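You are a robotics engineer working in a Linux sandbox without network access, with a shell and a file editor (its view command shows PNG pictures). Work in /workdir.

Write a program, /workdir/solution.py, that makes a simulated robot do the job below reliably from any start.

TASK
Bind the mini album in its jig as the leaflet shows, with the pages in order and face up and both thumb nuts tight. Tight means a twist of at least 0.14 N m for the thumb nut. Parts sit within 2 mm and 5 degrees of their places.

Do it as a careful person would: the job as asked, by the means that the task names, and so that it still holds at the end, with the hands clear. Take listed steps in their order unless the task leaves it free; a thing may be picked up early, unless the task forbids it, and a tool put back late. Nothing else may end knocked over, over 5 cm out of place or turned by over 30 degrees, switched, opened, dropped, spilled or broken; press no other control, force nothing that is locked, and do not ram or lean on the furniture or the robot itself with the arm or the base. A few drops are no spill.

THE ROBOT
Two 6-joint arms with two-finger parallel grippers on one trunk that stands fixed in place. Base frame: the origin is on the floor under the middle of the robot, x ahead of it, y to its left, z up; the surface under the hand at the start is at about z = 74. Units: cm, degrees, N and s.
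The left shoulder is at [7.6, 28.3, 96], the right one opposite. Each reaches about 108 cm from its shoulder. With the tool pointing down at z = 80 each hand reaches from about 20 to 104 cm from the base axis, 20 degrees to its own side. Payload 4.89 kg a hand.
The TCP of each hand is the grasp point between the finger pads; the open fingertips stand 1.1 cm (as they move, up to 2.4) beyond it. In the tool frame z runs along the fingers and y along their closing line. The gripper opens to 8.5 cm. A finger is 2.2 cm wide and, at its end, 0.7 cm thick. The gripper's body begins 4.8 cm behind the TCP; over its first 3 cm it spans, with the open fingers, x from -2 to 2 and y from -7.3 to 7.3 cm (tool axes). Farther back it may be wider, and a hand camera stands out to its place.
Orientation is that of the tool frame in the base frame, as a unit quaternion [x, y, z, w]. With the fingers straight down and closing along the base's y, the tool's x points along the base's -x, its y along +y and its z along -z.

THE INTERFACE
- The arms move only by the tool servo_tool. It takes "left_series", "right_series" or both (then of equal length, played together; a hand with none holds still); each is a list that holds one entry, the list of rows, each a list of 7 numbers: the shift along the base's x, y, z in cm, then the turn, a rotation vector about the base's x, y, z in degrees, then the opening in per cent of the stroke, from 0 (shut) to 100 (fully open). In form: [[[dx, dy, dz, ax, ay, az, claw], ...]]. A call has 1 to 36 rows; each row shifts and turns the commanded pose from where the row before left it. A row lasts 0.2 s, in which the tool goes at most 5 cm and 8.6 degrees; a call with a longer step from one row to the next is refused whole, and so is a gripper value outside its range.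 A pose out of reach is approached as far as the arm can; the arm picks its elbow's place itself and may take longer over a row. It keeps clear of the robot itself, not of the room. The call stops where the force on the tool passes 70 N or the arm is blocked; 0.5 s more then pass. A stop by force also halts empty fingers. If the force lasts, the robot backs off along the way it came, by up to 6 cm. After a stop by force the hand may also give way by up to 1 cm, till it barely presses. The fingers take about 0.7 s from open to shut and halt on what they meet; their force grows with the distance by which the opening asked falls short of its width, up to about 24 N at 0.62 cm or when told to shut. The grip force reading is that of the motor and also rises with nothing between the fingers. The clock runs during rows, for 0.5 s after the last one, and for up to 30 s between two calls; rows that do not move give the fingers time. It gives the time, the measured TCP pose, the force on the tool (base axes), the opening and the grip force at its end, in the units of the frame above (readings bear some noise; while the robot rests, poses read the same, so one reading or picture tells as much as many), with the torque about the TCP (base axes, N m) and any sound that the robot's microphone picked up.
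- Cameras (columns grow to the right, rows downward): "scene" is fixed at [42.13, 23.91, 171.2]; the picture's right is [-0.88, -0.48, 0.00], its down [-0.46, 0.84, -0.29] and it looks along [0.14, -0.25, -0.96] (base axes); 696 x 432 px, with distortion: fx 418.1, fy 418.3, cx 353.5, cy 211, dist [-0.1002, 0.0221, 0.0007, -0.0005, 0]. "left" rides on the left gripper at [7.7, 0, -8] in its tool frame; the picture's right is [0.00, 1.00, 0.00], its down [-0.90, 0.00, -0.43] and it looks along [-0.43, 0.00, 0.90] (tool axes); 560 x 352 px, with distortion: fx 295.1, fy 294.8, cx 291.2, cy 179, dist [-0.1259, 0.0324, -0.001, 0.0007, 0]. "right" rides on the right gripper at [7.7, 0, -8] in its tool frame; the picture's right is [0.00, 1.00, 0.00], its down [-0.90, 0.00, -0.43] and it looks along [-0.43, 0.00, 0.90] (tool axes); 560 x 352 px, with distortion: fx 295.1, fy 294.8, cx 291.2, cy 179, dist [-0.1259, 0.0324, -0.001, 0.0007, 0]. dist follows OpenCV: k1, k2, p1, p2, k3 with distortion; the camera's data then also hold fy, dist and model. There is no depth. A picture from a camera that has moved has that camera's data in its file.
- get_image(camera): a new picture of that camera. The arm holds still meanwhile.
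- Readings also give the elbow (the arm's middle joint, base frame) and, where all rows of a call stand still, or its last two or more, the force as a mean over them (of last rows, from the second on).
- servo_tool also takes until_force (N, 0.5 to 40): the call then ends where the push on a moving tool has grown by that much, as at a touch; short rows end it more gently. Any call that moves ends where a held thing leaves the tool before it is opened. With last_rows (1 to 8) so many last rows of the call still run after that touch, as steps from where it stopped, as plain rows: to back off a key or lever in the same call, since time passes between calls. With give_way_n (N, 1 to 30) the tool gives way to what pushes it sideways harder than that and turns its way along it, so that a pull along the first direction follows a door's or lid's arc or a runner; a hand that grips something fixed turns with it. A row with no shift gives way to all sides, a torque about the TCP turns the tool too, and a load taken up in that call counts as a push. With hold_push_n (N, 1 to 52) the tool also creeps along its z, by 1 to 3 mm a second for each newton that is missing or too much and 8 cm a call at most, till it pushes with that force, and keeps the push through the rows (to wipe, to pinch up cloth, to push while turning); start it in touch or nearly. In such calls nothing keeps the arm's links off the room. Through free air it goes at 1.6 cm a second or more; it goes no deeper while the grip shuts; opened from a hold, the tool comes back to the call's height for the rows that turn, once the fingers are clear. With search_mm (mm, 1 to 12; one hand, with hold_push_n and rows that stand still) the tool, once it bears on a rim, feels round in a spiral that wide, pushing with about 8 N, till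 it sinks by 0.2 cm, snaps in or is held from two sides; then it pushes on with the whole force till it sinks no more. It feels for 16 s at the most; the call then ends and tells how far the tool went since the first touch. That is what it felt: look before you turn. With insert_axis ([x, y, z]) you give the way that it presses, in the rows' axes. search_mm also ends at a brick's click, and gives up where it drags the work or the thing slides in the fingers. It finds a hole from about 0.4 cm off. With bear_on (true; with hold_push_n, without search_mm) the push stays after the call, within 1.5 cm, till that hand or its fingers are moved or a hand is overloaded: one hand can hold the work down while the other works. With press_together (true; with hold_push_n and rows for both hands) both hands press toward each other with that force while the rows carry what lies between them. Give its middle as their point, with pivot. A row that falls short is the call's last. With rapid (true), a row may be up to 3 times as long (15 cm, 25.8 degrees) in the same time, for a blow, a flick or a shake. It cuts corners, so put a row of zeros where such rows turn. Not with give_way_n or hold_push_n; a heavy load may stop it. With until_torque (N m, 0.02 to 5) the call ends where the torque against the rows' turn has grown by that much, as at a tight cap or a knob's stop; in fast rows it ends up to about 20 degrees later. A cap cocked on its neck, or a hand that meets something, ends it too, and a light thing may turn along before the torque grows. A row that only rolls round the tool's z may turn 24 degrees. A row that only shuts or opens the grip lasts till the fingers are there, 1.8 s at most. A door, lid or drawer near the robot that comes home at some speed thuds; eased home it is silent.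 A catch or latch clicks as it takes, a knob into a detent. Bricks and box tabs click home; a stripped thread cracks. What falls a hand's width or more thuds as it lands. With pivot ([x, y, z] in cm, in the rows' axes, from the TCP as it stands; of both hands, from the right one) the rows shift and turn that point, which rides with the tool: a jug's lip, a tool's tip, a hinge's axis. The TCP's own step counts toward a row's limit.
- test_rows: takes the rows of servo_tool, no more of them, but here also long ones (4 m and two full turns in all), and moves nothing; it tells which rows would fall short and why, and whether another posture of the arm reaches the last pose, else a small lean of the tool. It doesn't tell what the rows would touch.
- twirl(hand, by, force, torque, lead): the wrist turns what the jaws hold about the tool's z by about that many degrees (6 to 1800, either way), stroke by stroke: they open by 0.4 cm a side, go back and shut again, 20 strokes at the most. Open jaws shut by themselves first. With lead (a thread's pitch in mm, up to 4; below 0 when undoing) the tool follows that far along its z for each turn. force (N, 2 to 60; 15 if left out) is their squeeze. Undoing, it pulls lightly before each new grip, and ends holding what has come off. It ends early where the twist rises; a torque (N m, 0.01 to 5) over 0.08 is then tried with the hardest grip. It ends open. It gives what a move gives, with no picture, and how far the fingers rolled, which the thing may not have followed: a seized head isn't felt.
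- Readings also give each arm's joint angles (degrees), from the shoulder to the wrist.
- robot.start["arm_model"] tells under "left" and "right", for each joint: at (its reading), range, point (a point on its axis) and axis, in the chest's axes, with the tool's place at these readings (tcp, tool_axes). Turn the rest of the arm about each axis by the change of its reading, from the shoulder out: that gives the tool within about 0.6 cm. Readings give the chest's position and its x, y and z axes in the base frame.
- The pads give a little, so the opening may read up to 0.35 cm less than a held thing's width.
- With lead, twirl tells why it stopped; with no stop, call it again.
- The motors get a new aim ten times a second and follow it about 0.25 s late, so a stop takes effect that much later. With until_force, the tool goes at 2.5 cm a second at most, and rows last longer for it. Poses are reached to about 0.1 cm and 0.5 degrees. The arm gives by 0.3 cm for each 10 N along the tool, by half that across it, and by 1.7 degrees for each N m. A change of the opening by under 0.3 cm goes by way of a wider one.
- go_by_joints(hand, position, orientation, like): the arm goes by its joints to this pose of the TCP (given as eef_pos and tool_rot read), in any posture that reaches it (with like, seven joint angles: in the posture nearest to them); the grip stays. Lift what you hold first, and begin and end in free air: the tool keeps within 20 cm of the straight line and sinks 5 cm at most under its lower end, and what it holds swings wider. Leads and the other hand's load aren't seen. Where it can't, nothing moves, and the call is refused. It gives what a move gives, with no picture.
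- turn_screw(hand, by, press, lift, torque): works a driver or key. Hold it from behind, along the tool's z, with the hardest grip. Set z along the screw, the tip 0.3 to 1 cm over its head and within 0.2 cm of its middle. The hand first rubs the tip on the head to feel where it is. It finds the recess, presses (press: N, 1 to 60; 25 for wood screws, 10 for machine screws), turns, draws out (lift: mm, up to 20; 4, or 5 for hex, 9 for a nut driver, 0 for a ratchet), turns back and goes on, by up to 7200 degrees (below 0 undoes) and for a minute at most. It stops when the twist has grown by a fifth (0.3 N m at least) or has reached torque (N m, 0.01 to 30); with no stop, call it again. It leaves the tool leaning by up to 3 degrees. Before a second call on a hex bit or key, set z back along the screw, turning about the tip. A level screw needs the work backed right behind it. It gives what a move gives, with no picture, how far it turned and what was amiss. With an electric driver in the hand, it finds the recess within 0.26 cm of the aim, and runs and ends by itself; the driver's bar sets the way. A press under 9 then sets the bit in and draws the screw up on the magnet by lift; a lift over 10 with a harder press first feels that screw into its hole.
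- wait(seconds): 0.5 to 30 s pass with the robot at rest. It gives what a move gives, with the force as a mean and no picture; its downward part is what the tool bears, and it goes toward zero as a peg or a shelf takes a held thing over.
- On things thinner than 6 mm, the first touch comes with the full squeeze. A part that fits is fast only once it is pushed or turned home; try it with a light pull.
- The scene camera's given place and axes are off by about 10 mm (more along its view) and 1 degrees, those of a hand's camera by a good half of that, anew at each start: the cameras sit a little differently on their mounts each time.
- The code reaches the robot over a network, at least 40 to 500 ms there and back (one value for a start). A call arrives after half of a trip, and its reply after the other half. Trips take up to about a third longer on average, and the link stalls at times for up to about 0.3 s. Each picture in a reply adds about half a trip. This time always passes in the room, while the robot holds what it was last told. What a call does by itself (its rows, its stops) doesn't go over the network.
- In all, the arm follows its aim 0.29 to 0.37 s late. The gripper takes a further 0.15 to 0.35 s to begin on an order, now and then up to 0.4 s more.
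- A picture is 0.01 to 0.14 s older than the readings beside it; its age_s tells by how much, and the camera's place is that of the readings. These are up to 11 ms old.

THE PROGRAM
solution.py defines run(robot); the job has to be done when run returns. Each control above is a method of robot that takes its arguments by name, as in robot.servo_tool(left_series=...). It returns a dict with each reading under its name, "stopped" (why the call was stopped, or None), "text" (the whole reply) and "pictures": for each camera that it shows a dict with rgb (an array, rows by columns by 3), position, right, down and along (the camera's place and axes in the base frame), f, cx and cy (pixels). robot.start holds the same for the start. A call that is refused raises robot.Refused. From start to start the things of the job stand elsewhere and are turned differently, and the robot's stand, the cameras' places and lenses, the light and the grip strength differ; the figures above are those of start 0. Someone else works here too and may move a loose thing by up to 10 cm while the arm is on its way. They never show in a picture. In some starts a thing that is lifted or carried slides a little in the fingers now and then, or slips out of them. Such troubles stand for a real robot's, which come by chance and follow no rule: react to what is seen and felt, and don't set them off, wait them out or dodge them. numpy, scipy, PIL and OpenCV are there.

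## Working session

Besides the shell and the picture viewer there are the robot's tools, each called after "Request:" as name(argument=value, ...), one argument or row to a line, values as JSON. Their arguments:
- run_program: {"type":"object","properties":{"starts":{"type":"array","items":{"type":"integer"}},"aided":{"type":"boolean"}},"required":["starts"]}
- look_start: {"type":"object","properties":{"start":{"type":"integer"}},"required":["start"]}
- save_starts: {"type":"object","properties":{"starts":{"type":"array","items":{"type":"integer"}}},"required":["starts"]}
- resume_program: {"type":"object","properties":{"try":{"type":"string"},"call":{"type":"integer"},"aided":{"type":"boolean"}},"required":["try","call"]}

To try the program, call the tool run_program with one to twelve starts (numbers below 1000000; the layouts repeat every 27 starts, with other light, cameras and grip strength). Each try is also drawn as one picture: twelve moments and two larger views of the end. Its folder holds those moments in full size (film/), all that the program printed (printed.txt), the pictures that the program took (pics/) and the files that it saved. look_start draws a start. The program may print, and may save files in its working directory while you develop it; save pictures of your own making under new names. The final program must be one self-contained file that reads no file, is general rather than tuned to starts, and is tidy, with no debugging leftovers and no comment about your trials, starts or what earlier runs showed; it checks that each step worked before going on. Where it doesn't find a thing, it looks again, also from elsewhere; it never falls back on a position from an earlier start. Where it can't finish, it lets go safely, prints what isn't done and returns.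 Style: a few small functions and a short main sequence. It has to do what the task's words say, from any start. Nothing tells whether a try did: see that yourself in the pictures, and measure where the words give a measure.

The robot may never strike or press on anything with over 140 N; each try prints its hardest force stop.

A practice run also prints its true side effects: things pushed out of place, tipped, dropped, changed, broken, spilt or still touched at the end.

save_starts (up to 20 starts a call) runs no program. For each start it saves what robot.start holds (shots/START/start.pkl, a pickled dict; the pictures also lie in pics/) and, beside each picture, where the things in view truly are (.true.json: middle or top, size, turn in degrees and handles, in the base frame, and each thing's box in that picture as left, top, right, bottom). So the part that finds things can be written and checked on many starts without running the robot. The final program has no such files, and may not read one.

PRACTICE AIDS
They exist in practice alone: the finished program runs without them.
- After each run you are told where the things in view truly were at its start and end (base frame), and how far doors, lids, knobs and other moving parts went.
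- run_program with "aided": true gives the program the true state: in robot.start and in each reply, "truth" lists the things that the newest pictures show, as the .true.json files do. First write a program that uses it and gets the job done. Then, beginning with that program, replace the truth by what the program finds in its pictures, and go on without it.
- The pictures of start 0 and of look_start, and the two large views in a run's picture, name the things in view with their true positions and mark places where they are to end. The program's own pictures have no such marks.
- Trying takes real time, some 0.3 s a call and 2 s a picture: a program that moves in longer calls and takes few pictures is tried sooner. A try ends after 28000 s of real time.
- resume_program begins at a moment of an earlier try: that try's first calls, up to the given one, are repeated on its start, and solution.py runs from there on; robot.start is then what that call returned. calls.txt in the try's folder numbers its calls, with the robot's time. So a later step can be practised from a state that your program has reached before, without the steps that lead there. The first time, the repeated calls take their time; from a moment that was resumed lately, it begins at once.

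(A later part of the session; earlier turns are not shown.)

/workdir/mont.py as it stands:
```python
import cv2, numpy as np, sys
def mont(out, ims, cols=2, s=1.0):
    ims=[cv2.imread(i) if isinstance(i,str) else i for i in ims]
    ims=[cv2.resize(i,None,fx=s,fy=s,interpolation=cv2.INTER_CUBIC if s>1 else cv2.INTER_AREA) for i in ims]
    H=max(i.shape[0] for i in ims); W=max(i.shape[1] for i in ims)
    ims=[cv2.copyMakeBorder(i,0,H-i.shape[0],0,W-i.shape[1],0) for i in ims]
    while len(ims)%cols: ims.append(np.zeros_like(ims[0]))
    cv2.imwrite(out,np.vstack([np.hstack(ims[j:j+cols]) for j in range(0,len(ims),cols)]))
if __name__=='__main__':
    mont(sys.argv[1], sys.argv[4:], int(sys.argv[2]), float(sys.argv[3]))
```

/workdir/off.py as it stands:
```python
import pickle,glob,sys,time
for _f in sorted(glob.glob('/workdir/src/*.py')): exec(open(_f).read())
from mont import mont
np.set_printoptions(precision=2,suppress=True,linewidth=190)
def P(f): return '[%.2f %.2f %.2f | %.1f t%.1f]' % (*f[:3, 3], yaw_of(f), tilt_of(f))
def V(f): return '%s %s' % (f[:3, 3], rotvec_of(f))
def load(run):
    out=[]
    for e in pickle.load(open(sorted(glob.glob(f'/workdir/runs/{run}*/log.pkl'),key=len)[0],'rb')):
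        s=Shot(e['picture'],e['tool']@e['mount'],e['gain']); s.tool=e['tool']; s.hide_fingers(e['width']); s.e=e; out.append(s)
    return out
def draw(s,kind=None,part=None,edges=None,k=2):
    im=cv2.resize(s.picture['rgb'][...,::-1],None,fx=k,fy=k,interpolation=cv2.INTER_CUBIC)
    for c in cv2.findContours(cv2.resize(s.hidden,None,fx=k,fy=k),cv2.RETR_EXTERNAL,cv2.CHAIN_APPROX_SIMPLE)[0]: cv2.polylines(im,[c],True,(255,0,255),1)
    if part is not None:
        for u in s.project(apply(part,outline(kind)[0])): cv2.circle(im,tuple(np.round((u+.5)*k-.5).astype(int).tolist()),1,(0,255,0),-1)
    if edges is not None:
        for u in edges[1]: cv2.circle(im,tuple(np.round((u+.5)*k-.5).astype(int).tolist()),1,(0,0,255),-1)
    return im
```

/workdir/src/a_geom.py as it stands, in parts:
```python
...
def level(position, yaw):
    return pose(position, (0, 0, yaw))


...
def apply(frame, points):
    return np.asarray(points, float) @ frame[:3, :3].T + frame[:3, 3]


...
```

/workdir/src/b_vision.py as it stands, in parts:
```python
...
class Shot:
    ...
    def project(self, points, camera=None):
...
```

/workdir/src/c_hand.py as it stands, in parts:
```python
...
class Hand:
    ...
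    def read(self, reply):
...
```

Request:
run_program(
  starts=[1,3,5,7,9,11,13,15,18,20,22,24],
  aided=true,
)

```text
start 1: the program ran to its end; ended at 282 s after 154 calls; force stops 0; side effects: none; picture: runs/033_start1/film.png
truly, at the start (base frame, cm): album page middle [73.8, -18.6, 75.4], turned -90.0 degrees; spacer strip middle [97.8, 34.1, 75.3], turned -74.0 degrees; album page middle [90.8, 32.0, 75.4], turned -74.0 degrees; spacer strip middle [91.3, -18.5, 75.3], turned -90.0 degrees; album page middle [74.7, 27.3, 75.4], turned -74.0 degrees; spacer strip middle [96.6, -18.5, 75.3], turned -90.0 degrees; album page middle [82.8, 29.7, 75.3], turned -74.0 degrees; album cover middle [82.8, -18.6, 75.3], turned -90.0 degrees; thumb nut middle [98.6, 4.9, 74.7], turned -148.0 degrees; thumb nut middle [65.8, -7.3, 74.7], turned 1.0 degrees; ribbed rest middle [85.5, 30.5, 74.6], turned -74.0 degrees
truly, at the end (base frame, cm): album page middle [81.2, 3.0, 75.7], turned -90.0 degrees; spacer strip middle [83.0, 3.0, 75.9], turned -90.0 degrees; album page middle [90.8, 32.0, 75.4], turned -74.0 degrees; spacer strip middle [91.3, -18.5, 75.3], turned -90.0 degrees; spacer strip middle [96.6, -18.5, 75.3], turned -90.0 degrees; album page middle [82.8, 29.7, 75.3], turned -74.0 degrees; album cover middle [82.8, -18.6, 75.3], turned -90.0 degrees; thumb nut middle [98.6, 4.9, 74.7], turned -148.0 degrees; thumb nut middle [65.8, -7.3, 74.7], turned 1.0 degrees; album back board middle [81.1, 3.0, 76.8], turned -90.0 degrees; ribbed rest middle [84.8, -18.5, 74.6], turned -90.0 degrees; ribbed rest middle [85.5, 30.5, 74.6], turned -74.0 degrees; leaflet middle [118.1, 12.2, 87.1], turned -89.0 degrees; clock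 tower middle [71.7, -64.0, 76.0], turned -90.0 degrees; house roof middle [83.7, -60.5, 77.9], turned -90.0 degrees
ok 1

start 3: the program ran to its end; ended at 558 s after 339 calls; force stops 0; side effects: none; picture: runs/033_start3/film.png
truly, at the start (base frame, cm): album page middle [66.3, -25.1, 75.4], turned -108.0 degrees; spacer strip middle [92.9, 20.5, 75.3], turned -94.0 degrees; album page middle [85.7, 21.0, 75.4], turned -94.0 degrees; spacer strip middle [83.0, -30.5, 75.3], turned -108.0 degrees; album page middle [68.9, 22.3, 75.4], turned -94.0 degrees; spacer strip middle [88.1, -32.1, 75.3], turned -108.0 degrees; album page middle [77.3, 21.7, 75.3], turned -94.0 degrees; album cover middle [74.9, -27.9, 75.3], turned -108.0 degrees; thumb nut middle [82.0, 10.4, 74.7], turned 80.0 degrees; thumb nut middle [82.1, -14.4, 74.7], turned 72.0 degrees; ribbed rest middle [76.8, -28.5, 74.6], turned -108.0 degrees; ribbed rest middle [80.2, 21.4, 74.6], turned -94.0 degrees; album back board middle [76.1, -2.0, 76.8], turned -90.0 degrees
truly, at the end (base frame, cm): album page middle [76.2, -2.0, 75.7], turned -89.0 degrees; spacer strip middle [78.0, -2.0, 75.9], turned -90.0 degrees; album page middle [85.7, 21.0, 75.4], turned -94.0 degrees; spacer strip middle [83.0, -30.5, 75.3], turned -108.0 degrees; album page middle [68.9, 22.3, 75.4], turned -94.0 degrees; spacer strip middle [88.1, -32.1, 75.3], turned -108.0 degrees; album page middle [77.3, 21.7, 75.3], turned -94.0 degrees; album cover middle [74.9, -27.9, 75.3], turned -108.0 degrees; thumb nut middle [81.8, 10.5, 74.7], turned 80.0 degrees; thumb nut middle [82.1, -14.4, 74.7], turned 72.0 degrees; album back board middle [76.1, -2.0, 76.8], turned -90.0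 degrees; ribbed rest middle [80.2, 21.4, 74.6], turned -94.0 degrees; ribbed rest middle [76.8, -28.5, 74.6], turned -108.0 degrees; leaflet middle [109.3, 4.2, 87.1], turned -86.0 degrees; clock tower middle [66.7, -69.0, 76.0], turned -90.0 degrees; house roof middle [78.7, -65.5, 77.9], turned -90.0 degrees
ok 0

start 5: the program ran to its end; ended at 940 s after 599 calls; force stops 0; side effects: al back was pushed out of place; picture: runs/033_start5/film.png
truly, at the start (base frame, cm): album page middle [72.3, -26.6, 75.4], turned -87.0 degrees; spacer strip middle [90.9, 29.5, 75.3], turned -71.0 degrees; album page middle [84.0, 27.2, 75.4], turned -71.0 degrees; spacer strip middle [89.7, -25.8, 75.3], turned -87.0 degrees; album page middle [68.1, 21.8, 75.4], turned -71.0 degrees; spacer strip middle [95.0, -25.5, 75.3], turned -87.0 degrees; album page middle [76.0, 24.5, 75.3], turned -71.0 degrees; album cover middle [81.3, -26.2, 75.3], turned -87.0 degrees; thumb nut middle [76.7, -15.6, 74.7], turned 103.0 degrees; thumb nut middle [94.9, -0.2, 74.7], turned 160.0 degrees; ribbed rest middle [78.8, 25.4, 74.6], turned -71.0 degrees; ribbed rest middle [83.3, -26.1, 74.6], turned -87.0 degrees; album back board middle [81.1, -2.0, 76.8], turned -90.0 degrees
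truly, at the end (base frame, cm): album page middle [85.2, -6.1, 76.2], turned -127.0 degrees; spacer strip middle [90.9, 29.5, 75.3], turned -71.0 degrees; album page middle [84.0, 27.2, 75.4], turned -71.0 degrees; spacer strip middle [89.7, -25.8, 75.3], turned -87.0 degrees; album page middle [68.1, 21.8, 75.4], turned -71.0 degrees; spacer strip middle [89.0, -8.0, 75.0], turned -88.0 degrees; album page middle [76.0, 24.5, 75.3], turned -71.0 degrees; album cover middle [81.3, -26.2, 75.3], turned -87.0 degrees; thumb nut middle [76.7, -15.6, 74.7], turned 103.0 degrees; thumb nut middle [96.9, -7.1, 74.7], turned 169.0 degrees; album back board middle [85.4, -6.0, 77.2], turned -127.0 degrees; ribbed rest middle [83.3, -26.1, 74.6], turned -87.0 degrees; ribbed rest middle [78.8, 25.4, 74.6], turned -71.0 degrees; leaflet middle [116.7, -9.7, 87.1], turned -91.0 degrees
FAILED the spacer strip did not get onto the posts 0

start 7: the program ran to its end; ended at 691 s after 427 calls; force stops 0; side effects: none; picture: runs/033_start7/film.png
truly, at the start (base frame, cm): album page middle [66.5, -18.6, 75.4], turned -84.0 degrees; spacer strip middle [90.6, 33.3, 75.3], turned -87.0 degrees; album page middle [83.3, 32.9, 75.4], turned -87.0 degrees; spacer strip middle [83.9, -16.9, 75.3], turned -84.0 degrees; album page middle [66.5, 32.2, 75.4], turned -87.0 degrees; spacer strip middle [89.2, -16.4, 75.3], turned -84.0 degrees; album page middle [74.9, 32.6, 75.3], turned -87.0 degrees; album cover middle [75.5, -17.8, 75.3], turned -84.0 degrees; thumb nut middle [94.5, 0.7, 74.7], turned -48.0 degrees; thumb nut middle [92.6, 19.4, 74.7], turned -42.0 degrees; ribbed rest middle [77.8, 32.7, 74.6], turned -87.0 degrees; ribbed rest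 middle [77.5, -17.6, 74.6], turned -84.0 degrees; album back board middle [76.1, 8.0, 76.8], turned -90.0 degrees
truly, at the end (base frame, cm): album page middle [76.2, 8.0, 75.7], turned -90.0 degrees; spacer strip middle [78.0, 8.0, 75.9], turned -90.0 degrees; album page middle [83.3, 32.9, 75.4], turned -87.0 degrees; spacer strip middle [83.9, -16.9, 75.3], turned -84.0 degrees; album page middle [66.5, 32.2, 75.4], turned -87.0 degrees; spacer strip middle [89.2, -16.4, 75.3], turned -84.0 degrees; album page middle [74.9, 32.6, 75.3], turned -87.0 degrees; album cover middle [75.5, -17.8, 75.3], turned -84.0 degrees; thumb nut middle [94.5, 0.7, 74.7], turned -48.0 degrees; thumb nut middle [92.6, 19.4, 74.7], turned -42.0 degrees; album back board middle [76.1, 8.0, 76.8], turned -90.0 degrees; ribbed rest middle [77.8, 32.7, 74.6], turned -87.0 degrees; ribbed rest middle [77.5, -17.6, 74.6], turned -84.0 degrees; leaflet middle [108.3, 0.8, 87.1], turned -90.0 degrees; clock tower middle [66.7, -59.0, 76.0], turned -90.0 degrees; house roof middle [78.7, -55.5, 77.9], turned -90.0 degrees
ok 0

start 9: the program ran to its end; ended at 452 s after 242 calls; force stops 0; side effects: none; picture: runs/033_start9/film.png
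truly, at the start (base frame, cm): album page middle [61.8, -25.1, 75.4], turned -88.0 degrees; spacer strip middle [89.5, 28.9, 75.3], turned -92.0 degrees; album page middle [82.2, 29.1, 75.4], turned -92.0 degrees; spacer strip middle [79.3, -24.5, 75.3], turned -88.0 degrees; album page middle [65.4, 29.7, 75.4], turned -92.0 degrees; spacer strip middle [84.6, -24.3, 75.3], turned -88.0 degrees; album page middle [73.8, 29.4, 75.3], turned -92.0 degrees; album cover middle [70.8, -24.8, 75.3], turned -88.0 degrees; thumb nut middle [53.8, 25.6, 74.7], turned -79.0 degrees; thumb nut middle [57.6, -8.8, 74.7], turned 43.0 degrees; ribbed rest middle [76.7, 29.3, 74.6], turned -92.0 degrees; album back board middle [71.1, 3.0, 76.8], turned -90.0 degrees; ribbed rest middle [72.8, -24.7, 74.6], turned -88.0 degrees
truly, at the end (base frame, cm): album page middle [71.2, 3.0, 75.7], turned -90.0 degrees; spacer strip middle [73.1, 3.0, 75.9], turned -90.0 degrees; album page middle [82.2, 29.1, 75.4], turned -92.0 degrees; spacer strip middle [79.3, -24.5, 75.3], turned -88.0 degrees; album page middle [65.4, 29.7, 75.4], turned -92.0 degrees; spacer strip middle [84.6, -24.3, 75.3], turned -88.0 degrees; album page middle [73.8, 29.4, 75.3], turned -92.0 degrees; album cover middle [70.8, -24.8, 75.3], turned -88.0 degrees; thumb nut middle [57.6, -8.8, 74.7], turned 43.0 degrees; album back board middle [71.1, 3.0, 76.8], turned -90.0 degrees; ribbed rest middle [76.7, 29.3, 74.6], turned -92.0 degrees; ribbed rest middle [72.8, -24.7, 74.6], turned -88.0 degrees; leaflet middle [106.3, 13.9, 87.1], turned -89.0 degrees; clock tower middle [61.7, -64.0, 76.0], turned -90.0 degrees; house roof middle [73.7, -60.5, 77.9], turned -90.0 degrees; tower spire middle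 [60.2, -72.5, 76.5], turned -90.0 degrees
ok 0

start 11: the program ran to its end; ended at 394 s after 240 calls; force stops 0; side effects: none; picture: runs/033_start11/film.png
truly, at the start (base frame, cm): album page middle [73.9, -31.2, 75.4], turned -77.0 degrees; spacer strip middle [96.5, 20.8, 75.3], turned -90.0 degrees; album page middle [89.2, 20.8, 75.4], turned -90.0 degrees; spacer strip middle [91.0, -27.4, 75.3], turned -77.0 degrees; album page middle [72.4, 20.8, 75.4], turned -90.0 degrees; spacer strip middle [96.2, -26.2, 75.3], turned -77.0 degrees; album page middle [80.8, 20.8, 75.3], turned -90.0 degrees; album cover middle [82.7, -29.2, 75.3], turned -77.0 degrees; thumb nut middle [66.1, -7.1, 74.7], turned -101.0 degrees; thumb nut middle [91.9, 0.0, 74.7], turned 69.0 degrees; ribbed rest middle [84.7, -28.8, 74.6], turned -77.0 degrees; album back board middle [81.1, -2.0, 76.8], turned -90.0 degrees; ribbed rest middle [83.7, 20.8, 74.6], turned -90.0 degrees
truly, at the end (base frame, cm): album page middle [81.2, -2.0, 75.7], turned -90.0 degrees; spacer strip middle [82.9, -2.0, 75.9], turned -90.0 degrees; album page middle [89.2, 20.8, 75.4], turned -90.0 degrees; spacer strip middle [91.0, -27.4, 75.3], turned -77.0 degrees; album page middle [72.4, 20.8, 75.4], turned -90.0 degrees; spacer strip middle [96.2, -26.2, 75.3], turned -77.0 degrees; album page middle [80.8, 20.8, 75.3], turned -90.0 degrees; album cover middle [82.7, -29.2, 75.3], turned -77.0 degrees; thumb nut middle [66.1, -7.1, 74.7], turned -101.0 degrees; thumb nut middle [91.9, 0.0, 74.7], turned 69.0 degrees; album back board middle [81.1, -2.0, 76.8], turned -90.0 degrees; ribbed rest middle [83.7, 20.8, 74.6], turned -90.0 degrees; ribbed rest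 middle [84.7, -28.8, 74.6], turned -77.0 degrees; leaflet middle [116.0, -0.1, 87.1], turned -89.0 degrees
ok 0

start 13: the program ran to its end; ended at 664 s after 420 calls; force stops 0; side effects: none; picture: runs/033_start13/film.png
truly, at the start (base frame, cm): album page middle [66.1, -18.7, 75.4], turned -112.0 degrees; spacer strip middle [88.0, 28.2, 75.3], turned -66.0 degrees; album page middle [81.3, 25.2, 75.4], turned -66.0 degrees; spacer strip middle [82.3, -25.1, 75.3], turned -112.0 degrees; album page middle [65.9, 18.5, 75.4], turned -66.0 degrees; spacer strip middle [87.3, -27.1, 75.3], turned -112.0 degrees; album page middle [73.6, 21.9, 75.3], turned -66.0 degrees; album cover middle [74.4, -22.0, 75.3], turned -112.0 degrees; thumb nut middle [87.7, -0.8, 74.7], turned -33.0 degrees; thumb nut middle [90.9, 6.2, 74.7], turned 141.0 degrees; ribbed rest middle [76.3, 23.0, 74.6], turned -66.0 degrees; ribbed rest middle [76.3, -22.7, 74.6], turned -112.0 degrees; album back board middle [76.1, -2.0, 76.8], turned -90.0 degrees
truly, at the end (base frame, cm): album page middle [76.3, -2.0, 75.7], turned -90.0 degrees; spacer strip middle [83.2, -4.7, 74.1], turned -85.0 degrees; album page middle [81.3, 25.2, 75.4], turned -66.0 degrees; spacer strip middle [82.3, -25.1, 75.3], turned -112.0 degrees; album page middle [65.9, 18.5, 75.4], turned -66.0 degrees; spacer strip middle [87.3, -27.1, 75.3], turned -112.0 degrees; album page middle [73.6, 21.9, 75.3], turned -66.0 degrees; album cover middle [74.4, -22.0, 75.3], turned -112.0 degrees; thumb nut middle [87.7, -0.8, 74.7], turned -33.0 degrees; thumb nut middle [90.9, 6.2, 74.7], turned 141.0 degrees; album back board middle [76.1, -2.0, 76.8], turned -90.0 degrees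; ribbed rest middle [76.3, -22.7, 74.6], turned -112.0 degrees; ribbed rest middle [76.3, 23.0, 74.6], turned -66.0 degrees; leaflet middle [111.4, -10.4, 87.1], turned -89.0 degrees
FAILED the spacer strip did not get onto the posts 1

start 15: the program ran to its end; ended at 556 s after 305 calls; force stops 0; side effects: none; picture: runs/033_start15/film.png
truly, at the start (base frame, cm): album page middle [74.2, -33.6, 75.4], turned -64.0 degrees; spacer strip middle [103.2, 24.6, 75.3], turned -94.0 degrees; album page middle [95.9, 25.1, 75.4], turned -94.0 degrees; spacer strip middle [90.0, -26.1, 75.3], turned -64.0 degrees; album page middle [79.1, 26.4, 75.4], turned -94.0 degrees; spacer strip middle [94.7, -23.8, 75.3], turned -64.0 degrees; album page middle [87.5, 25.8, 75.3], turned -94.0 degrees; album cover middle [82.3, -29.7, 75.3], turned -64.0 degrees; thumb nut middle [79.8, 10.8, 74.7], turned -28.0 degrees; thumb nut middle [68.2, -2.4, 74.7], turned 89.0 degrees; ribbed rest middle [84.1, -28.9, 74.6], turned -64.0 degrees; ribbed rest middle [90.4, 25.5, 74.6], turned -94.0 degrees
truly, at the end (base frame, cm): 
FAILED the left arm was stopped on its way: it fell short 3

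start 18: the program ran to its end; ended at 210 s after 132 calls; force stops 0; side effects: none; picture: runs/033_start18/film.png
truly, at the start (base frame, cm): album page middle [74.9, -22.0, 75.4], turned -94.0 degrees; spacer strip middle [100.9, 21.8, 75.3], turned -92.0 degrees; album page middle [93.6, 22.1, 75.4], turned -92.0 degrees; spacer strip middle [92.3, -23.0, 75.3], turned -94.0 degrees; album page middle [76.8, 22.8, 75.4], turned -92.0 degrees; spacer strip middle [97.6, -23.4, 75.3], turned -94.0 degrees; album page middle [85.2, 22.4, 75.3], turned -92.0 degrees; album cover middle [83.8, -22.5, 75.3], turned -94.0 degrees; thumb nut middle [75.3, -10.2, 74.7], turned 107.0 degrees; thumb nut middle [96.1, -2.2, 74.7], turned -17.0 degrees; ribbed rest middle [85.8, -22.6, 74.6], turned -94.0 degrees; album back board middle [86.1, -2.0, 76.8], turned -90.0 degrees; ribbed rest middle [88.1, 22.3, 74.6], turned -92.0 degrees
truly, at the end (base frame, cm): 
FAILED the right arm was stopped on its way: it fell short 4

start 20: the program ran to its end; ended at 1075 s after 619 calls; force stops 0; side effects: none; picture: runs/033_start20/film.png
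truly, at the start (base frame, cm): album page middle [63.4, -20.9, 75.4], turned -90.0 degrees; spacer strip middle [89.0, 18.1, 75.3], turned -106.0 degrees; album page middle [82.0, 20.1, 75.4], turned -106.0 degrees; spacer strip middle [80.9, -21.0, 75.3], turned -90.0 degrees; album page middle [65.8, 24.7, 75.4], turned -106.0 degrees; spacer strip middle [86.2, -21.0, 75.3], turned -90.0 degrees; album page middle [73.9, 22.4, 75.3], turned -106.0 degrees; album cover middle [72.4, -21.0, 75.3], turned -90.0 degrees; thumb nut middle [89.4, 6.2, 74.7], turned 152.0 degrees; thumb nut middle [60.6, 4.3, 74.7], turned 35.0 degrees; ribbed rest middle [74.4, -21.0, 74.6], turned -90.0 degrees; ribbed rest middle [76.7, 21.6, 74.6], turned -106.0 degrees; album back board middle [71.1, 3.0, 76.8], turned -90.0 degrees
truly, at the end (base frame, cm): 
FAILED the spacer strip did not get onto the posts 1

start 22: the program ran to its end; ended at 498 s after 290 calls; force stops 0; side effects: none; picture: runs/033_start22/film.png
truly, at the start (base frame, cm): album page middle [69.1, -22.9, 75.4], turned -93.0 degrees; spacer strip middle [95.4, 29.8, 75.3], turned -90.0 degrees; album page middle [88.1, 29.7, 75.4], turned -90.0 degrees; spacer strip middle [86.6, -23.9, 75.3], turned -93.0 degrees; album page middle [71.3, 29.7, 75.4], turned -90.0 degrees; spacer strip middle [91.9, -24.2, 75.3], turned -93.0 degrees; album page middle [79.7, 29.7, 75.3], turned -90.0 degrees; album cover middle [78.1, -23.4, 75.3], turned -93.0 degrees; thumb nut middle [71.2, 13.5, 74.7], turned -137.0 degrees; thumb nut middle [92.8, 3.7, 74.7], turned -37.0 degrees; ribbed rest middle [80.1, -23.5, 74.6], turned -93.0 degrees; album back board middle [81.1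, 3.0, 76.8], turned -90.0 degrees; ribbed rest middle [82.6, 29.7, 74.6], turned -90.0 degrees
truly, at the end (base frame, cm): album page middle [81.2, 3.0, 75.7], turned -90.0 degrees; spacer strip middle [83.0, 2.9, 75.9], turned -90.0 degrees; album page middle [88.1, 29.7, 75.4], turned -90.0 degrees; spacer strip middle [86.6, -23.9, 75.3], turned -93.0 degrees; album page middle [71.3, 29.7, 75.4], turned -90.0 degrees; spacer strip middle [91.9, -24.2, 75.3], turned -93.0 degrees; album page middle [79.7, 29.7, 75.3], turned -90.0 degrees; album cover middle [78.1, -23.4, 75.3], turned -93.0 degrees; thumb nut middle [71.2, 13.5, 74.7], turned -137.0 degrees; thumb nut middle [92.8, 3.7, 74.7], turned -37.0 degrees; album back board middle [81.1, 3.0, 76.8], turned -90.0 degrees; ribbed rest middle [80.1, -23.5, 74.6], turned -93.0 degrees; ribbed rest middle [82.6, 29.7, 74.6], turned -90.0 degrees; leaflet middle [116.4, -1.4, 87.1], turned -88.0 degrees
ok 0

start 24: the program ran to its end; ended at 509 s after 297 calls; force stops 0; side effects: none; picture: runs/033_start24/film.png
truly, at the start (base frame, cm): album page middle [75.1, -22.1, 75.4], turned -88.0 degrees; spacer strip middle [96.3, 30.5, 75.3], turned -76.0 degrees; album page middle [89.3, 28.8, 75.4], turned -76.0 degrees; spacer strip middle [92.6, -21.6, 75.3], turned -88.0 degrees; album page middle [73.0, 24.6, 75.4], turned -76.0 degrees; spacer strip middle [97.9, -21.5, 75.3], turned -88.0 degrees; album page middle [81.1, 26.7, 75.3], turned -76.0 degrees; album cover middle [84.1, -21.9, 75.3], turned -88.0 degrees; thumb nut middle [71.2, -7.3, 74.7], turned -169.0 degrees; thumb nut middle [99.6, -7.9, 74.7], turned -13.0 degrees; ribbed rest middle [83.9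, 27.4, 74.6], turned -76.0 degrees; album back board middle [81.1, 3.0, 76.8], turned -90.0 degrees; ribbed rest middle [86.1, -21.8, 74.6], turned -88.0 degrees
truly, at the end (base frame, cm): album page middle [81.2, 3.0, 75.7], turned -90.0 degrees; spacer strip middle [96.3, 30.5, 75.3], turned -76.0 degrees; album page middle [89.3, 28.8, 75.4], turned -76.0 degrees; spacer strip middle [92.6, -21.6, 75.3], turned -88.0 degrees; album page middle [73.0, 24.6, 75.4], turned -76.0 degrees; spacer strip middle [87.1, 0.4, 74.1], turned -90.0 degrees; album page middle [81.1, 26.7, 75.3], turned -76.0 degrees; album cover middle [84.1, -21.9, 75.3], turned -88.0 degrees; thumb nut middle [71.2, -7.3, 74.7], turned -169.0 degrees; thumb nut middle [99.6, -7.9, 74.7], turned -13.0 degrees; album back board middle [81.1, 2.9, 76.8], turned -90.0 degrees; ribbed rest middle [86.1, -21.8, 74.6], turned -88.0 degrees; leaflet middle [114.8, 3.5, 87.1], turned -87.0 degrees; ribbed rest middle [83.9, 27.4, 74.6], turned -76.0 degrees; clock tower middle [71.7, -64.0, 76.0], turned -90.0 degrees; house roof middle [83.7, -60.5, 77.9], turned -90.0 degrees
FAILED the spacer strip did not get onto the posts 4
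```

```bash
cd /workdir; grep -B3 SHORT runs/033*/notes.txt | cut -c6-170 | head -30; cat > fs.py <<'E'
import sys,pickle,glob,re
import numpy as np
# per-drop summary of fallen spacers with truth
for r in sorted(glob.glob('/workdir/runs/'+sys.argv[1]+'*')):
    T=open(r+'/notes.txt').read().split('\n'); out=[]; cur=None; jig=None
    LOG=pickle.load(open(r+'/log.pkl','rb'))
    idx=[i for i,e in enumerate(LOG) if any(n.startswith('x strip') for n in e.get('notes',[]))]; k=-1
    for l in T:
        n=[float(x) for x in re.findall(r'-?\d+\.?\d*',l)]
        if l.startswith('mount'): jig=np.array(n[6:8])
        elif l.startswith('MARK') and 'dropped' in l: cur=['@'+l.split()[1]]; out.append(cur)
        elif cur is None: pass
        elif l.startswith('x strip'): k+=1; cur.append('#%d'%idx[k])
        elif l.startswith('x dark') and not (n[0]>0.6 and n[1]<0.33): cur[-1]+=' rej%.2f/%.2f'%tuple(n)
        elif l.startswith('look spacer ['): cur[-1]+='[%.1f %.1f %.2f y%.0f t%.0f]'%(n[0]-jig[0],n[1]-jig[1],n[2],n[3]%180-180,n[4])
        elif len(cur)<2: pass
        elif l.startswith('lean'): cur[-1]+=' G%d,%d,%d'%tuple(n[:3])
        elif l.startswith('grip'): cur[-1]+=' w%.1f'%n[6]
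        elif l.startswith('TROU'): cur[-1]+=' !'+l.split()[2][:4]
        elif l.startswith('x ways'): cur[-1]+=' S'+''.join('rlfn'[i] for i in np.argsort(n)[:2])
        elif l.startswith('x down'): cur[-1]+='-e' if n[0]>0 else '-t'; p=np.array(n[1:4]); cur[-1]+='%.1f'%(p[2]-2.38)
        elif l.startswith('x caught'): cur[-1]+='c'
        elif l.startswith('x swept'): cur[-1]+='>%.1f'%np.hypot(*(np.array(n[:2])-p[:2]))
        elif l.startswith('laid'): cur[-1]+=' laid'
    print('==',r.split('/')[-1],[len(c)-1 for c in out])
    for c in out:
        if len(c)>int(sys.argv[2]): print(' | '.join(c[:int(sys.argv[3])+1]))
E
python3 fs.py 033 4 9
```

```text
033_start15/notes.txt-x ways [1.72 0.78 2.56 2.1 ]
033_start15/notes.txt-x down 1 [93.45 10.62 76.39] F [-0.4 -0.2  1. ] w 0.0 stopped in row 10 (left hand): the force on the tool changed by as much as was asked; the
033_start15/notes.txt-x swept [92.94  5.67 76.43] F [-1.   0.9  3.1] w 0.0 
033_start15/notes.txt:SHORT [91.77 1.49 82.40 | 84.3 t10.0] [92.76 5.83 81.93 | 84.4 t4.5]

033_start18/notes.txt-x down 1 [92.01 -8.15 77.05] F [-0.8  0.4 -0.5] w 0.0 stopped in row 10 (right hand): the force on the tool changed by as much as was asked; th
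033_start18/notes.txt-x caught [92.04 -7.94 77.04] F [ 0.8 -0.2  0.5] w 0.0 stopped in row 3 (right hand): the force on the tool changed by as much as was asked; the
033_start18/notes.txt-x swept [91.95 -4.25 77.42] F [-0.1 -0.1 -0.1] w 0.0 
033_start18/notes.txt:SHORT [92.05 -3.14 80.89 | -90.5 t3.1] [91.71 -4.30 80.91 | -90.5 t3.4]
033_start18/notes.txt:SHORT [52.00 -36.00 97.00 | 180.0 t0.0] [91.69 -4.30 81.94 | -90.5 t3.5]
== 033_start1 [1, 1, 1, 0]
== 033_start11 [3, 1, 1, 1, 1]
== 033_start13 [1, 1, 1, 14]
@150 | #47[6.6 0.9 74.30 y-85 t0] G2,0,-3 !fing | #53[6.6 0.9 74.30 y-84 t0] G2,0,-3 !fing | #59[6.7 0.9 74.30 y-85 t0] Srl-e74.5>4.9 | #63[6.9 -0.2 74.30 y-84 t0] G0,0,-1 !fing | #69[6.9 -0.1 74.30 y-84 t0] G0,0,-1 !fing | #75[6.9 -0.2 74.30 y-85 t0] Srl-e74.0>5.0 | #79[6.6 -4.9 74.30 y-84 t0] G2,0,-3 !fing | #85[6.6 -4.9 74.30 y-84 t0] G2,0,-3 !fing | #91[6.6 -4.9 74.30 y-84 t0] Sfr-t74.2c>5.1
== 033_start15 [1, 10]
@98 | #35[4.5 3.6 75.50 y-101 t0] G-2,-14,-4 w0.0 !grip | #41[6.7 3.5 74.30 y-94 t0] G-4,-12,-4 w0.0 !grip | #47[6.7 3.4 74.30 y-95 t0] G-4,-12,-4 w0.0 !grip | #53[6.7 3.4 74.30 y-95 t0] Slr-e74.9>4.9 | #57[7.0 5.5 74.30 y-95 t0] G-4,-12,-3 w0.0 !grip | #63[7.0 5.5 74.30 y-95 t0] G-4,-12,-3 w0.0 !grip | #69[7.0 5.4 74.30 y-96 t0] Slr-e74.6c>4.8 | #73[7.0 5.5 74.30 y-96 t0] G-4,-12,-3 w0.0 !grip | #79[7.0 5.5 74.30 y-96 t0] G-4,-12,-3 w0.0 !grip
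== 033_start18 [3]
== 033_start20 [4, 3, 2, 14]
@73 | #29[3.0 3.6 75.92 y-84 t0] G0,0,2 w0.0 !grip | #35[3.8 3.6 76.12 y-81 t0] G0,0,2 w0.0 !grip | #41[4.6 3.9 75.46 y-78 t0] G2,2,4 w0.0 !grip | #47[5.7 4.0 75.13 y-72 t22] G20,0,1 w1.5
@266 | #81[4.1 0.0 75.88 y-90 t0] G0,0,0 w0.0 !grip | #87[4.6 -0.1 75.46 y-90 t0] G8,0,0 w0.0 !grip | #106[5.7 -0.0 74.67 y-90 t60] G-38,0,0 w0.0 !grip | #125[5.7 -0.0 74.71 y-91 t60] G-38,2,0 w0.0 !grip | #144[5.7 0.0 74.72 y-90 t60] Srl-e75.2>4.9 | #148[6.1 0.2 74.26 y-90 t0] Srl-e74.3c>5.0 | #152[6.1 0.2 74.26 y-89 t0] Srl-e74.6c>5.0 | #156[6.1 0.2 74.26 y-89 t0] Srl-e74.0c>4.9 | #160[6.1 0.6 74.26 y-90 t0] Srl-e74.6c>4.9
== 033_start22 [1, 0, 1, 1, 2]
== 033_start24 [14]
@78 | #30[6.1 -0.1 74.30 y-89 t0] Slr-e74.2c>4.2 | #34[6.1 0.1 74.30 y-90 t0] Slr-e74.6c>5.0 | #38[6.1 0.2 74.30 y-89 t0] Slr-e74.7c>5.0 | #42[6.1 0.1 74.30 y-90 t0] Slr-e74.6c>4.9 | #46[6.1 0.1 74.30 y-89 t0] Slr-e74.5c>5.0 | #50[6.1 0.1 74.30 y-90 t0] Slr-e74.6c>4.9 | #54[6.1 0.1 74.30 y-89 t0] Slr-e74.7c>4.9 | #58[6.1 0.1 74.52 y-90 t30] Slr-e74.1c>4.9 | #62[6.1 -4.2 74.53 y-90 t29] Slr-e74.1c>2.1
== 033_start3 [1, 1, 2, 5, 2]
@176 | #66 rej0.53/0.35 | #71 rej0.00/0.00 | #76 rej0.58/0.33 | #81[6.7 7.5 74.64 y-101 t50] Sfl-t74.3c>5.0 | #85[7.2 7.3 74.25 y-101 t0] G0,0,-2 w1.5
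== 033_start5 [3, 2, 1, 1, 14]
@281 | #80[0.8 0.3 75.99 y-90 t0] Slr-e75.5c>1.7 | #84[0.9 1.6 75.98 y-90 t0] G0,-2,-4 w1.5 | #91[1.6 0.4 75.99 y-90 t0] G-2,4,3 w1.0 !grip | #97[1.6 0.2 76.62 y-94 t0] G0,0,0 w0.0 !grip | #103[2.6 0.2 76.46 y-96 t0] G0,0,0 w0.0 !grip | #109[3.4 -0.3 75.99 y-103 t0] G0,0,0 w0.0 !grip | #115[4.1 -0.3 76.37 y-105 t0] G0,0,0 w0.0 !grip | #121[4.5 -0.8 76.24 y-109 t0] G0,0,0 w0.0 !grip | #127[5.4 -0.8 76.20 y-108 t0] G0,0,0 w0.0 !grip
== 033_start7 [1, 1, 10, 1, 4]
@119 | #41[6.8 0.0 74.31 y-96 t0] G0,0,-2 !fing | #47[6.8 0.1 74.31 y-96 t0] G0,0,-2 !fing | #53[6.8 0.0 74.31 y-96 t0] Slr-e74.6>4.9 | #57[7.0 1.2 74.31 y-95 t0] G-2,0,0 !fing | #63[7.0 1.2 74.31 y-95 t0] G-2,0,0 !fing | #69[7.0 1.2 74.31 y-95 t0] Slr-e74.6c>5.1 | #73[7.2 2.3 74.31 y-95 t0] G-2,0,-3 w0.0 !grip | #79[7.2 2.2 74.31 y-95 t0] G0,2,-3 w0.0 !grip | #85[7.3 2.2 74.31 y-95 t0] Slr-e74.0>4.9
@342 | #101[6.9 5.8 74.31 y-90 t0] G0,0,0 !fing | #107[6.9 5.8 74.31 y-91 t0] G0,0,0 !fing | #113[6.9 5.8 74.31 y-90 t0] Slr-e74.0>5.0 | #117[6.9 10.4 74.31 y-90 t0] G0,0,-1 w1.5
== 033_start9 [1, 1, 1, 1, 2]
```

```bash
cd /workdir; cat > t7.py <<'E'
from off import *
import re
ims=[]
for r,ix in (('033_start24',(28,29,30)),('033_start7',(39,40,41))):
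    L=load(r); n=[float(x) for x in re.findall(r'-?\d+\.?\d*',[l for l in open('runs/'+r+'/notes.txt') if l.startswith('mount')][0])]
    board=level(n[6:9],n[9])
    for i in ix:
        s=L[i]; im=cv2.resize(np.clip(s.rgb[...,::-1]*1.3,0,255).astype(np.uint8),None,fx=2,fy=2,interpolation=cv2.INTER_CUBIC)
        for z,c in ((-0.3,(0,255,0)),(-1.5,(0,0,255))):
            pts=np.vstack([np.linspace(a,b,12) for a,b in zip([(-8.5,-5,z),(8.5,-5,z),(8.5,5,z),(-8.5,5,z)],[(8.5,-5,z),(8.5,5,z),(-8.5,5,z),(-8.5,-5,z)])])
            for u in s.project(apply(board,pts)): cv2.circle(im,tuple(np.round(2*u+.5).astype(int).tolist()),1,c,-1)
        u,v=np.clip(2*s.project(apply(board,(0,3,0))),(280,280),(840,424)).astype(int)
        ims.append(im[v-280:v+280,u-280:u+280])
    print([ (t['name'],t.get('size')) for t in L[ix[0]].e['truth']][:12] if r.endswith('24') else '')
mont('my/a6.png',ims,3,1.0)
E
python3 t7.py; awk '/MARK 119/,/x swept/' runs/033_start7/notes.txt | cut -c1-110 | tail -22
```

```text
[('album page', [11.2, 5.2, 0.5]), ('spacer strip', [11.2, 1.5, 0.2]), ('album page', [11.2, 5.2, 0.5]), ('spacer strip', [11.2, 1.5, 0.2]), ('album page', [11.2, 5.2, 0.5]), ('spacer strip', [11.2, 1.5, 0.2]), ('album page', [11.2, 5.2, 0.2]), ('album cover', [11.8, 5.8, 0.3]), ('thumb nut', [2.2, 2.2, 1.4]), ('thumb nut', [2.2, 2.2, 1.4]), ('album back board', [11.8, 5.8, 3.2]), ('ribbed rest', [12.4, 30.0, 1.2])]

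touch again [83.02  9.92 77.04] F [ 0.8 -0.4  0.8] w 2.08 stopped in row 5 (left hand): the force on the tool 
TROUBLE the fingers do not get down to the spacer strip
scan 2.45 0.29
stack [0.15 2.78 0.23] [-15.65  -1.8   -9.66] 0.46 0.76
look spacer strip [82.93 8.07 74.31 | -95.4 t0.0] 0.92 0.65
x strip [82.89 8.05 74.04 | -95.7 t4.5] [82.89 8.06 74.04 | -95.8 t0.0] [28.1 28. ]
x dark 0.96 0.16
look spacer [82.89 8.06 74.31 | -95.8 t0.0] 1 1
lean -0.0 0.0 -2 0.3
above [-0.04  0.01  0.03] [83.05 10.06 78.04] F [-0.3  0.  -0.8] w 2.85 
touch [83.15 10.   77.56] F [0.6 0.5 2.1] w 2.85 stopped in row 3 (left hand): the force on the tool changed b
touch again [83.07 10.   77.45] F [-0.4 -0.1  0.3] w 2.14 stopped in row 3 (left hand): the force on the tool 
TROUBLE the fingers do not get down to the spacer strip
scan 2.35 0.29
stack [0.11 2.75 0.23] [-18.12  -3.99 -13.07] 0.53 0.69
look spacer strip [82.85 8.19 75.15 | -96.2 t7.8] 0.72 0.73
x strip [82.89 8.04 74.05 | -95.6 t0.7] [82.89 8.03 74.06 | -95.6 t0.0] [27.8 27.8]
x dark 0.96 0.16
look spacer [82.89 8.03 74.31 | -95.6 t0.0] 1 1
x ways [0.56 0.4  0.8  2.28]
x down 1 [82.25  0.99 76.96] F [-0.5  0.6  1.2] w 0.0 stopped in row 10 (left hand): the force on the tool cha
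x swept [82.82  5.89 76.62] F [ 0.1 -1.2  2.3] w 0.0 
```

View /workdir/my/a6.png

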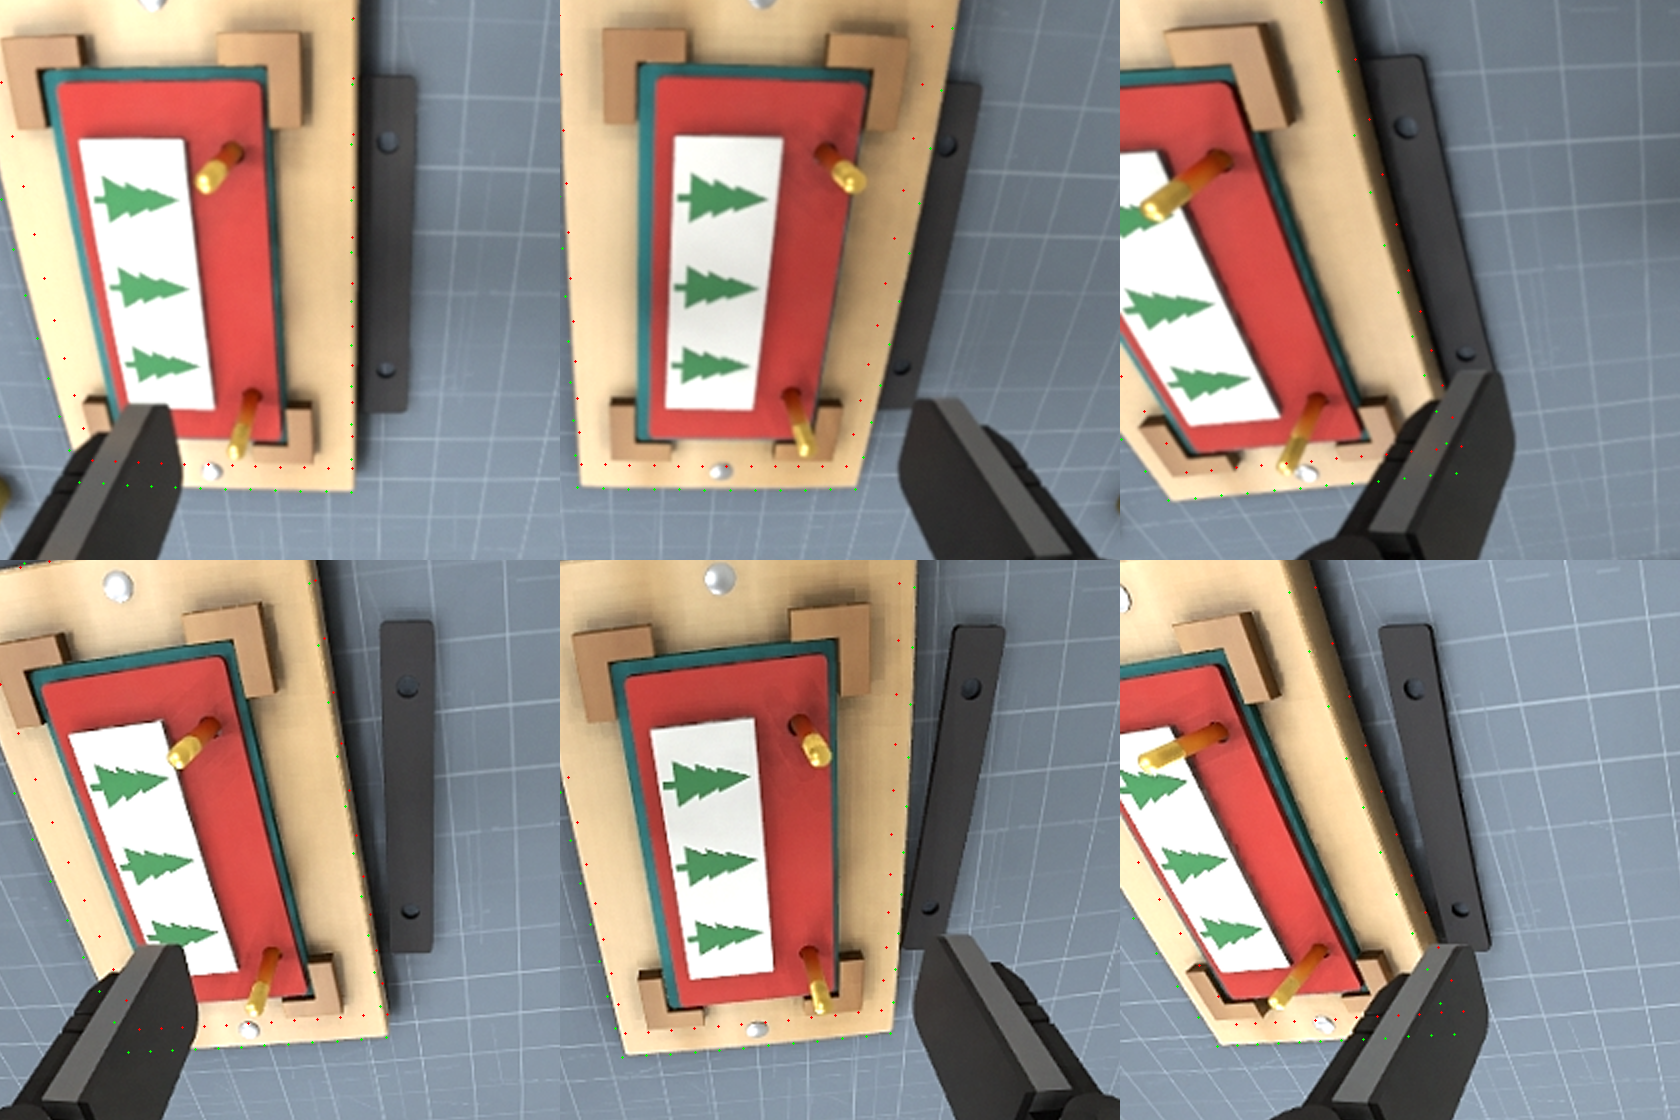

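```bash
cd /workdir; wc -l src/*.py; cat build.sh; cat src/a_geom.py
```

```text
  125 src/a_geom.py
  390 src/b_vision.py
  144 src/c_hand.py
  811 src/d_job.py
   29 src/e_main.py
 1499 total
#!/bin/bash
# usage: build.sh expfile [run call]
cd /workdir
if [ -n "$2" ]; then R="RESUME = ('$2', $3)"; else R="RESUME = None"; fi
(cat src/*.py dev.py; echo "$R"; cat $1) > solution.py
python3 -c "exec(open('solution.py').read())" && date
"""Binds the mini album: threads pages, spacers and cover on the posts, then tightens both thumb nuts.

Poses are 4x4 matrices in the base frame (cm). A flat part has its origin in the middle of its top
face, x along its length, y toward its holes and z up. A nut has its origin in the middle of its top.
"""
from dataclasses import dataclass
from itertools import product

import cv2
import numpy as np
from scipy.ndimage import gaussian_filter1d, map_coordinates
from scipy.optimize import least_squares, minimize
from scipy.spatial.transform import Rotation


@dataclass(frozen=True)
class Kind:
    """The shape and look of a part; `picture` is a patch of other colour (half length, from y, to y)."""
    name: str
    colour: str
    length: float
    width: float
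    thickness: float
    hole_y: float = 0.0
    picture: tuple = ()
    picture_height: float = 0.0
    ground: str = ""


PHOTO = (4.3, -2.15, 0.6)
BOARD = Kind("back board", "teal", 11.8, 5.8, 0.3, 1.9, ground="wood")
RED = Kind("red page", "red", 11.2, 5.2, 0.2, 1.85, PHOTO, 0.25)
YELLOW = Kind("yellow page", "yellow", 11.2, 5.2, 0.2, 1.85, PHOTO, 0.25)
BLUE = Kind("blue page", "blue", 11.2, 5.2, 0.2, 1.85, PHOTO, 0.25)
PINK = Kind("pink page", "pink", 11.2, 5.2, 0.2, 1.85)
COVER = Kind("cover", "teal", 11.8, 5.8, 0.3, 1.9, (2.5, -2.0, 0.0))
SPACER = Kind("spacer strip", "dark", 11.2, 1.5, 0.3)
EDGEWISE = Kind("spacer strip on its edge", "dark", 11.2, 0.6, 1.4)
NUT = Kind("thumb nut", "brass", 2.2, 2.2, 1.4)
LEAFLET_ORDER = (RED, SPACER, YELLOW, SPACER, BLUE, SPACER, PINK, COVER)

HOLE_X, HOLE_RADIUS = 3.8, 0.3
POST_HEIGHT = 2.9       # above the back board
TABLE_Z = 74.0
REST_HEIGHT = 1.2       # of the ribs and of the jig's plate, above the table
JIG_BOXES = (           # plate, corner blocks and posts in the back board's frame: |x| from, to, y from, to, top
    (0, 8.5, -5.0, 5.0, -0.3), (4.3, 6.7, 1.7, 3.7, 0.2), (4.3, 6.7, -3.7, -1.7, 0.2), (3.5, 4.1, 1.6, 2.2, POST_HEIGHT))


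# ---------------------------------------------------------------- geometry

def pose(position=(0, 0, 0), rotvec=(0, 0, 0)):
    out = np.eye(4)
    out[:3, :3] = Rotation.from_rotvec(rotvec, degrees=True).as_matrix()
    out[:3, 3] = position
    return out


def level(position, yaw):
    return pose(position, (0, 0, yaw))


def shifted(frame, shift):
    return pose(shift) @ frame


def raised(frame, height):
    return shifted(frame, (0, 0, height))


def turned(frame, rotvec, point):
    """The frame turned about a point; the rotation vector is in base axes."""
    return pose(point) @ pose(rotvec=rotvec) @ pose(-np.asarray(point)) @ frame


def apply(frame, points):
    return np.asarray(points, float) @ frame[:3, :3].T + frame[:3, 3]


def inverse(frame):
    return np.linalg.inv(frame)


def rotvec_of(frame):
    return Rotation.from_matrix(frame[:3, :3]).as_rotvec(degrees=True)


def heading(direction):
    return np.degrees(np.arctan2(direction[1], direction[0]))


def yaw_of(frame):
    return heading(frame[:2, 0])


def tilt_of(frame):
    return np.degrees(np.arccos(min(1.0, abs(frame[2, 2]))))


def apart(a, b):
    """The level distance between two poses."""
    return np.linalg.norm(a[:2, 3] - b[:2, 3])


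def holes(kind):
    return np.array([[-HOLE_X, kind.hole_y, 0], [HOLE_X, kind.hole_y, 0]])


FINGERS_DOWN = pose(rotvec=(0, 180, 0))
CAMERA_MOUNT = pose((7.7, 0, -8), (0, -25.5, 0)) @ pose(rotvec=(0, 0, 90))


def fingertip(opening):
    """How far the fingertips stand beyond the TCP; they swing forward as they shut."""
    return np.sqrt(6.06 ** 2 - (opening / 2 - 0.5) ** 2) - 3.66


def fingertips(tool, opening, play=0.0):
    """Points on the ends of both fingers, and on a margin round their outer sides."""
    return apply(tool, [(x, side * (opening / 2 + y), fingertip(opening)) for side in (-1, 1)
                        for x in np.linspace(-1.1 - play, 1.1 + play, 11) for y in np.linspace(0, 0.7 + play, 5)])


def lowest_fingertip(tool, opening):
    return fingertips(tool, opening)[:, 2].min()
```

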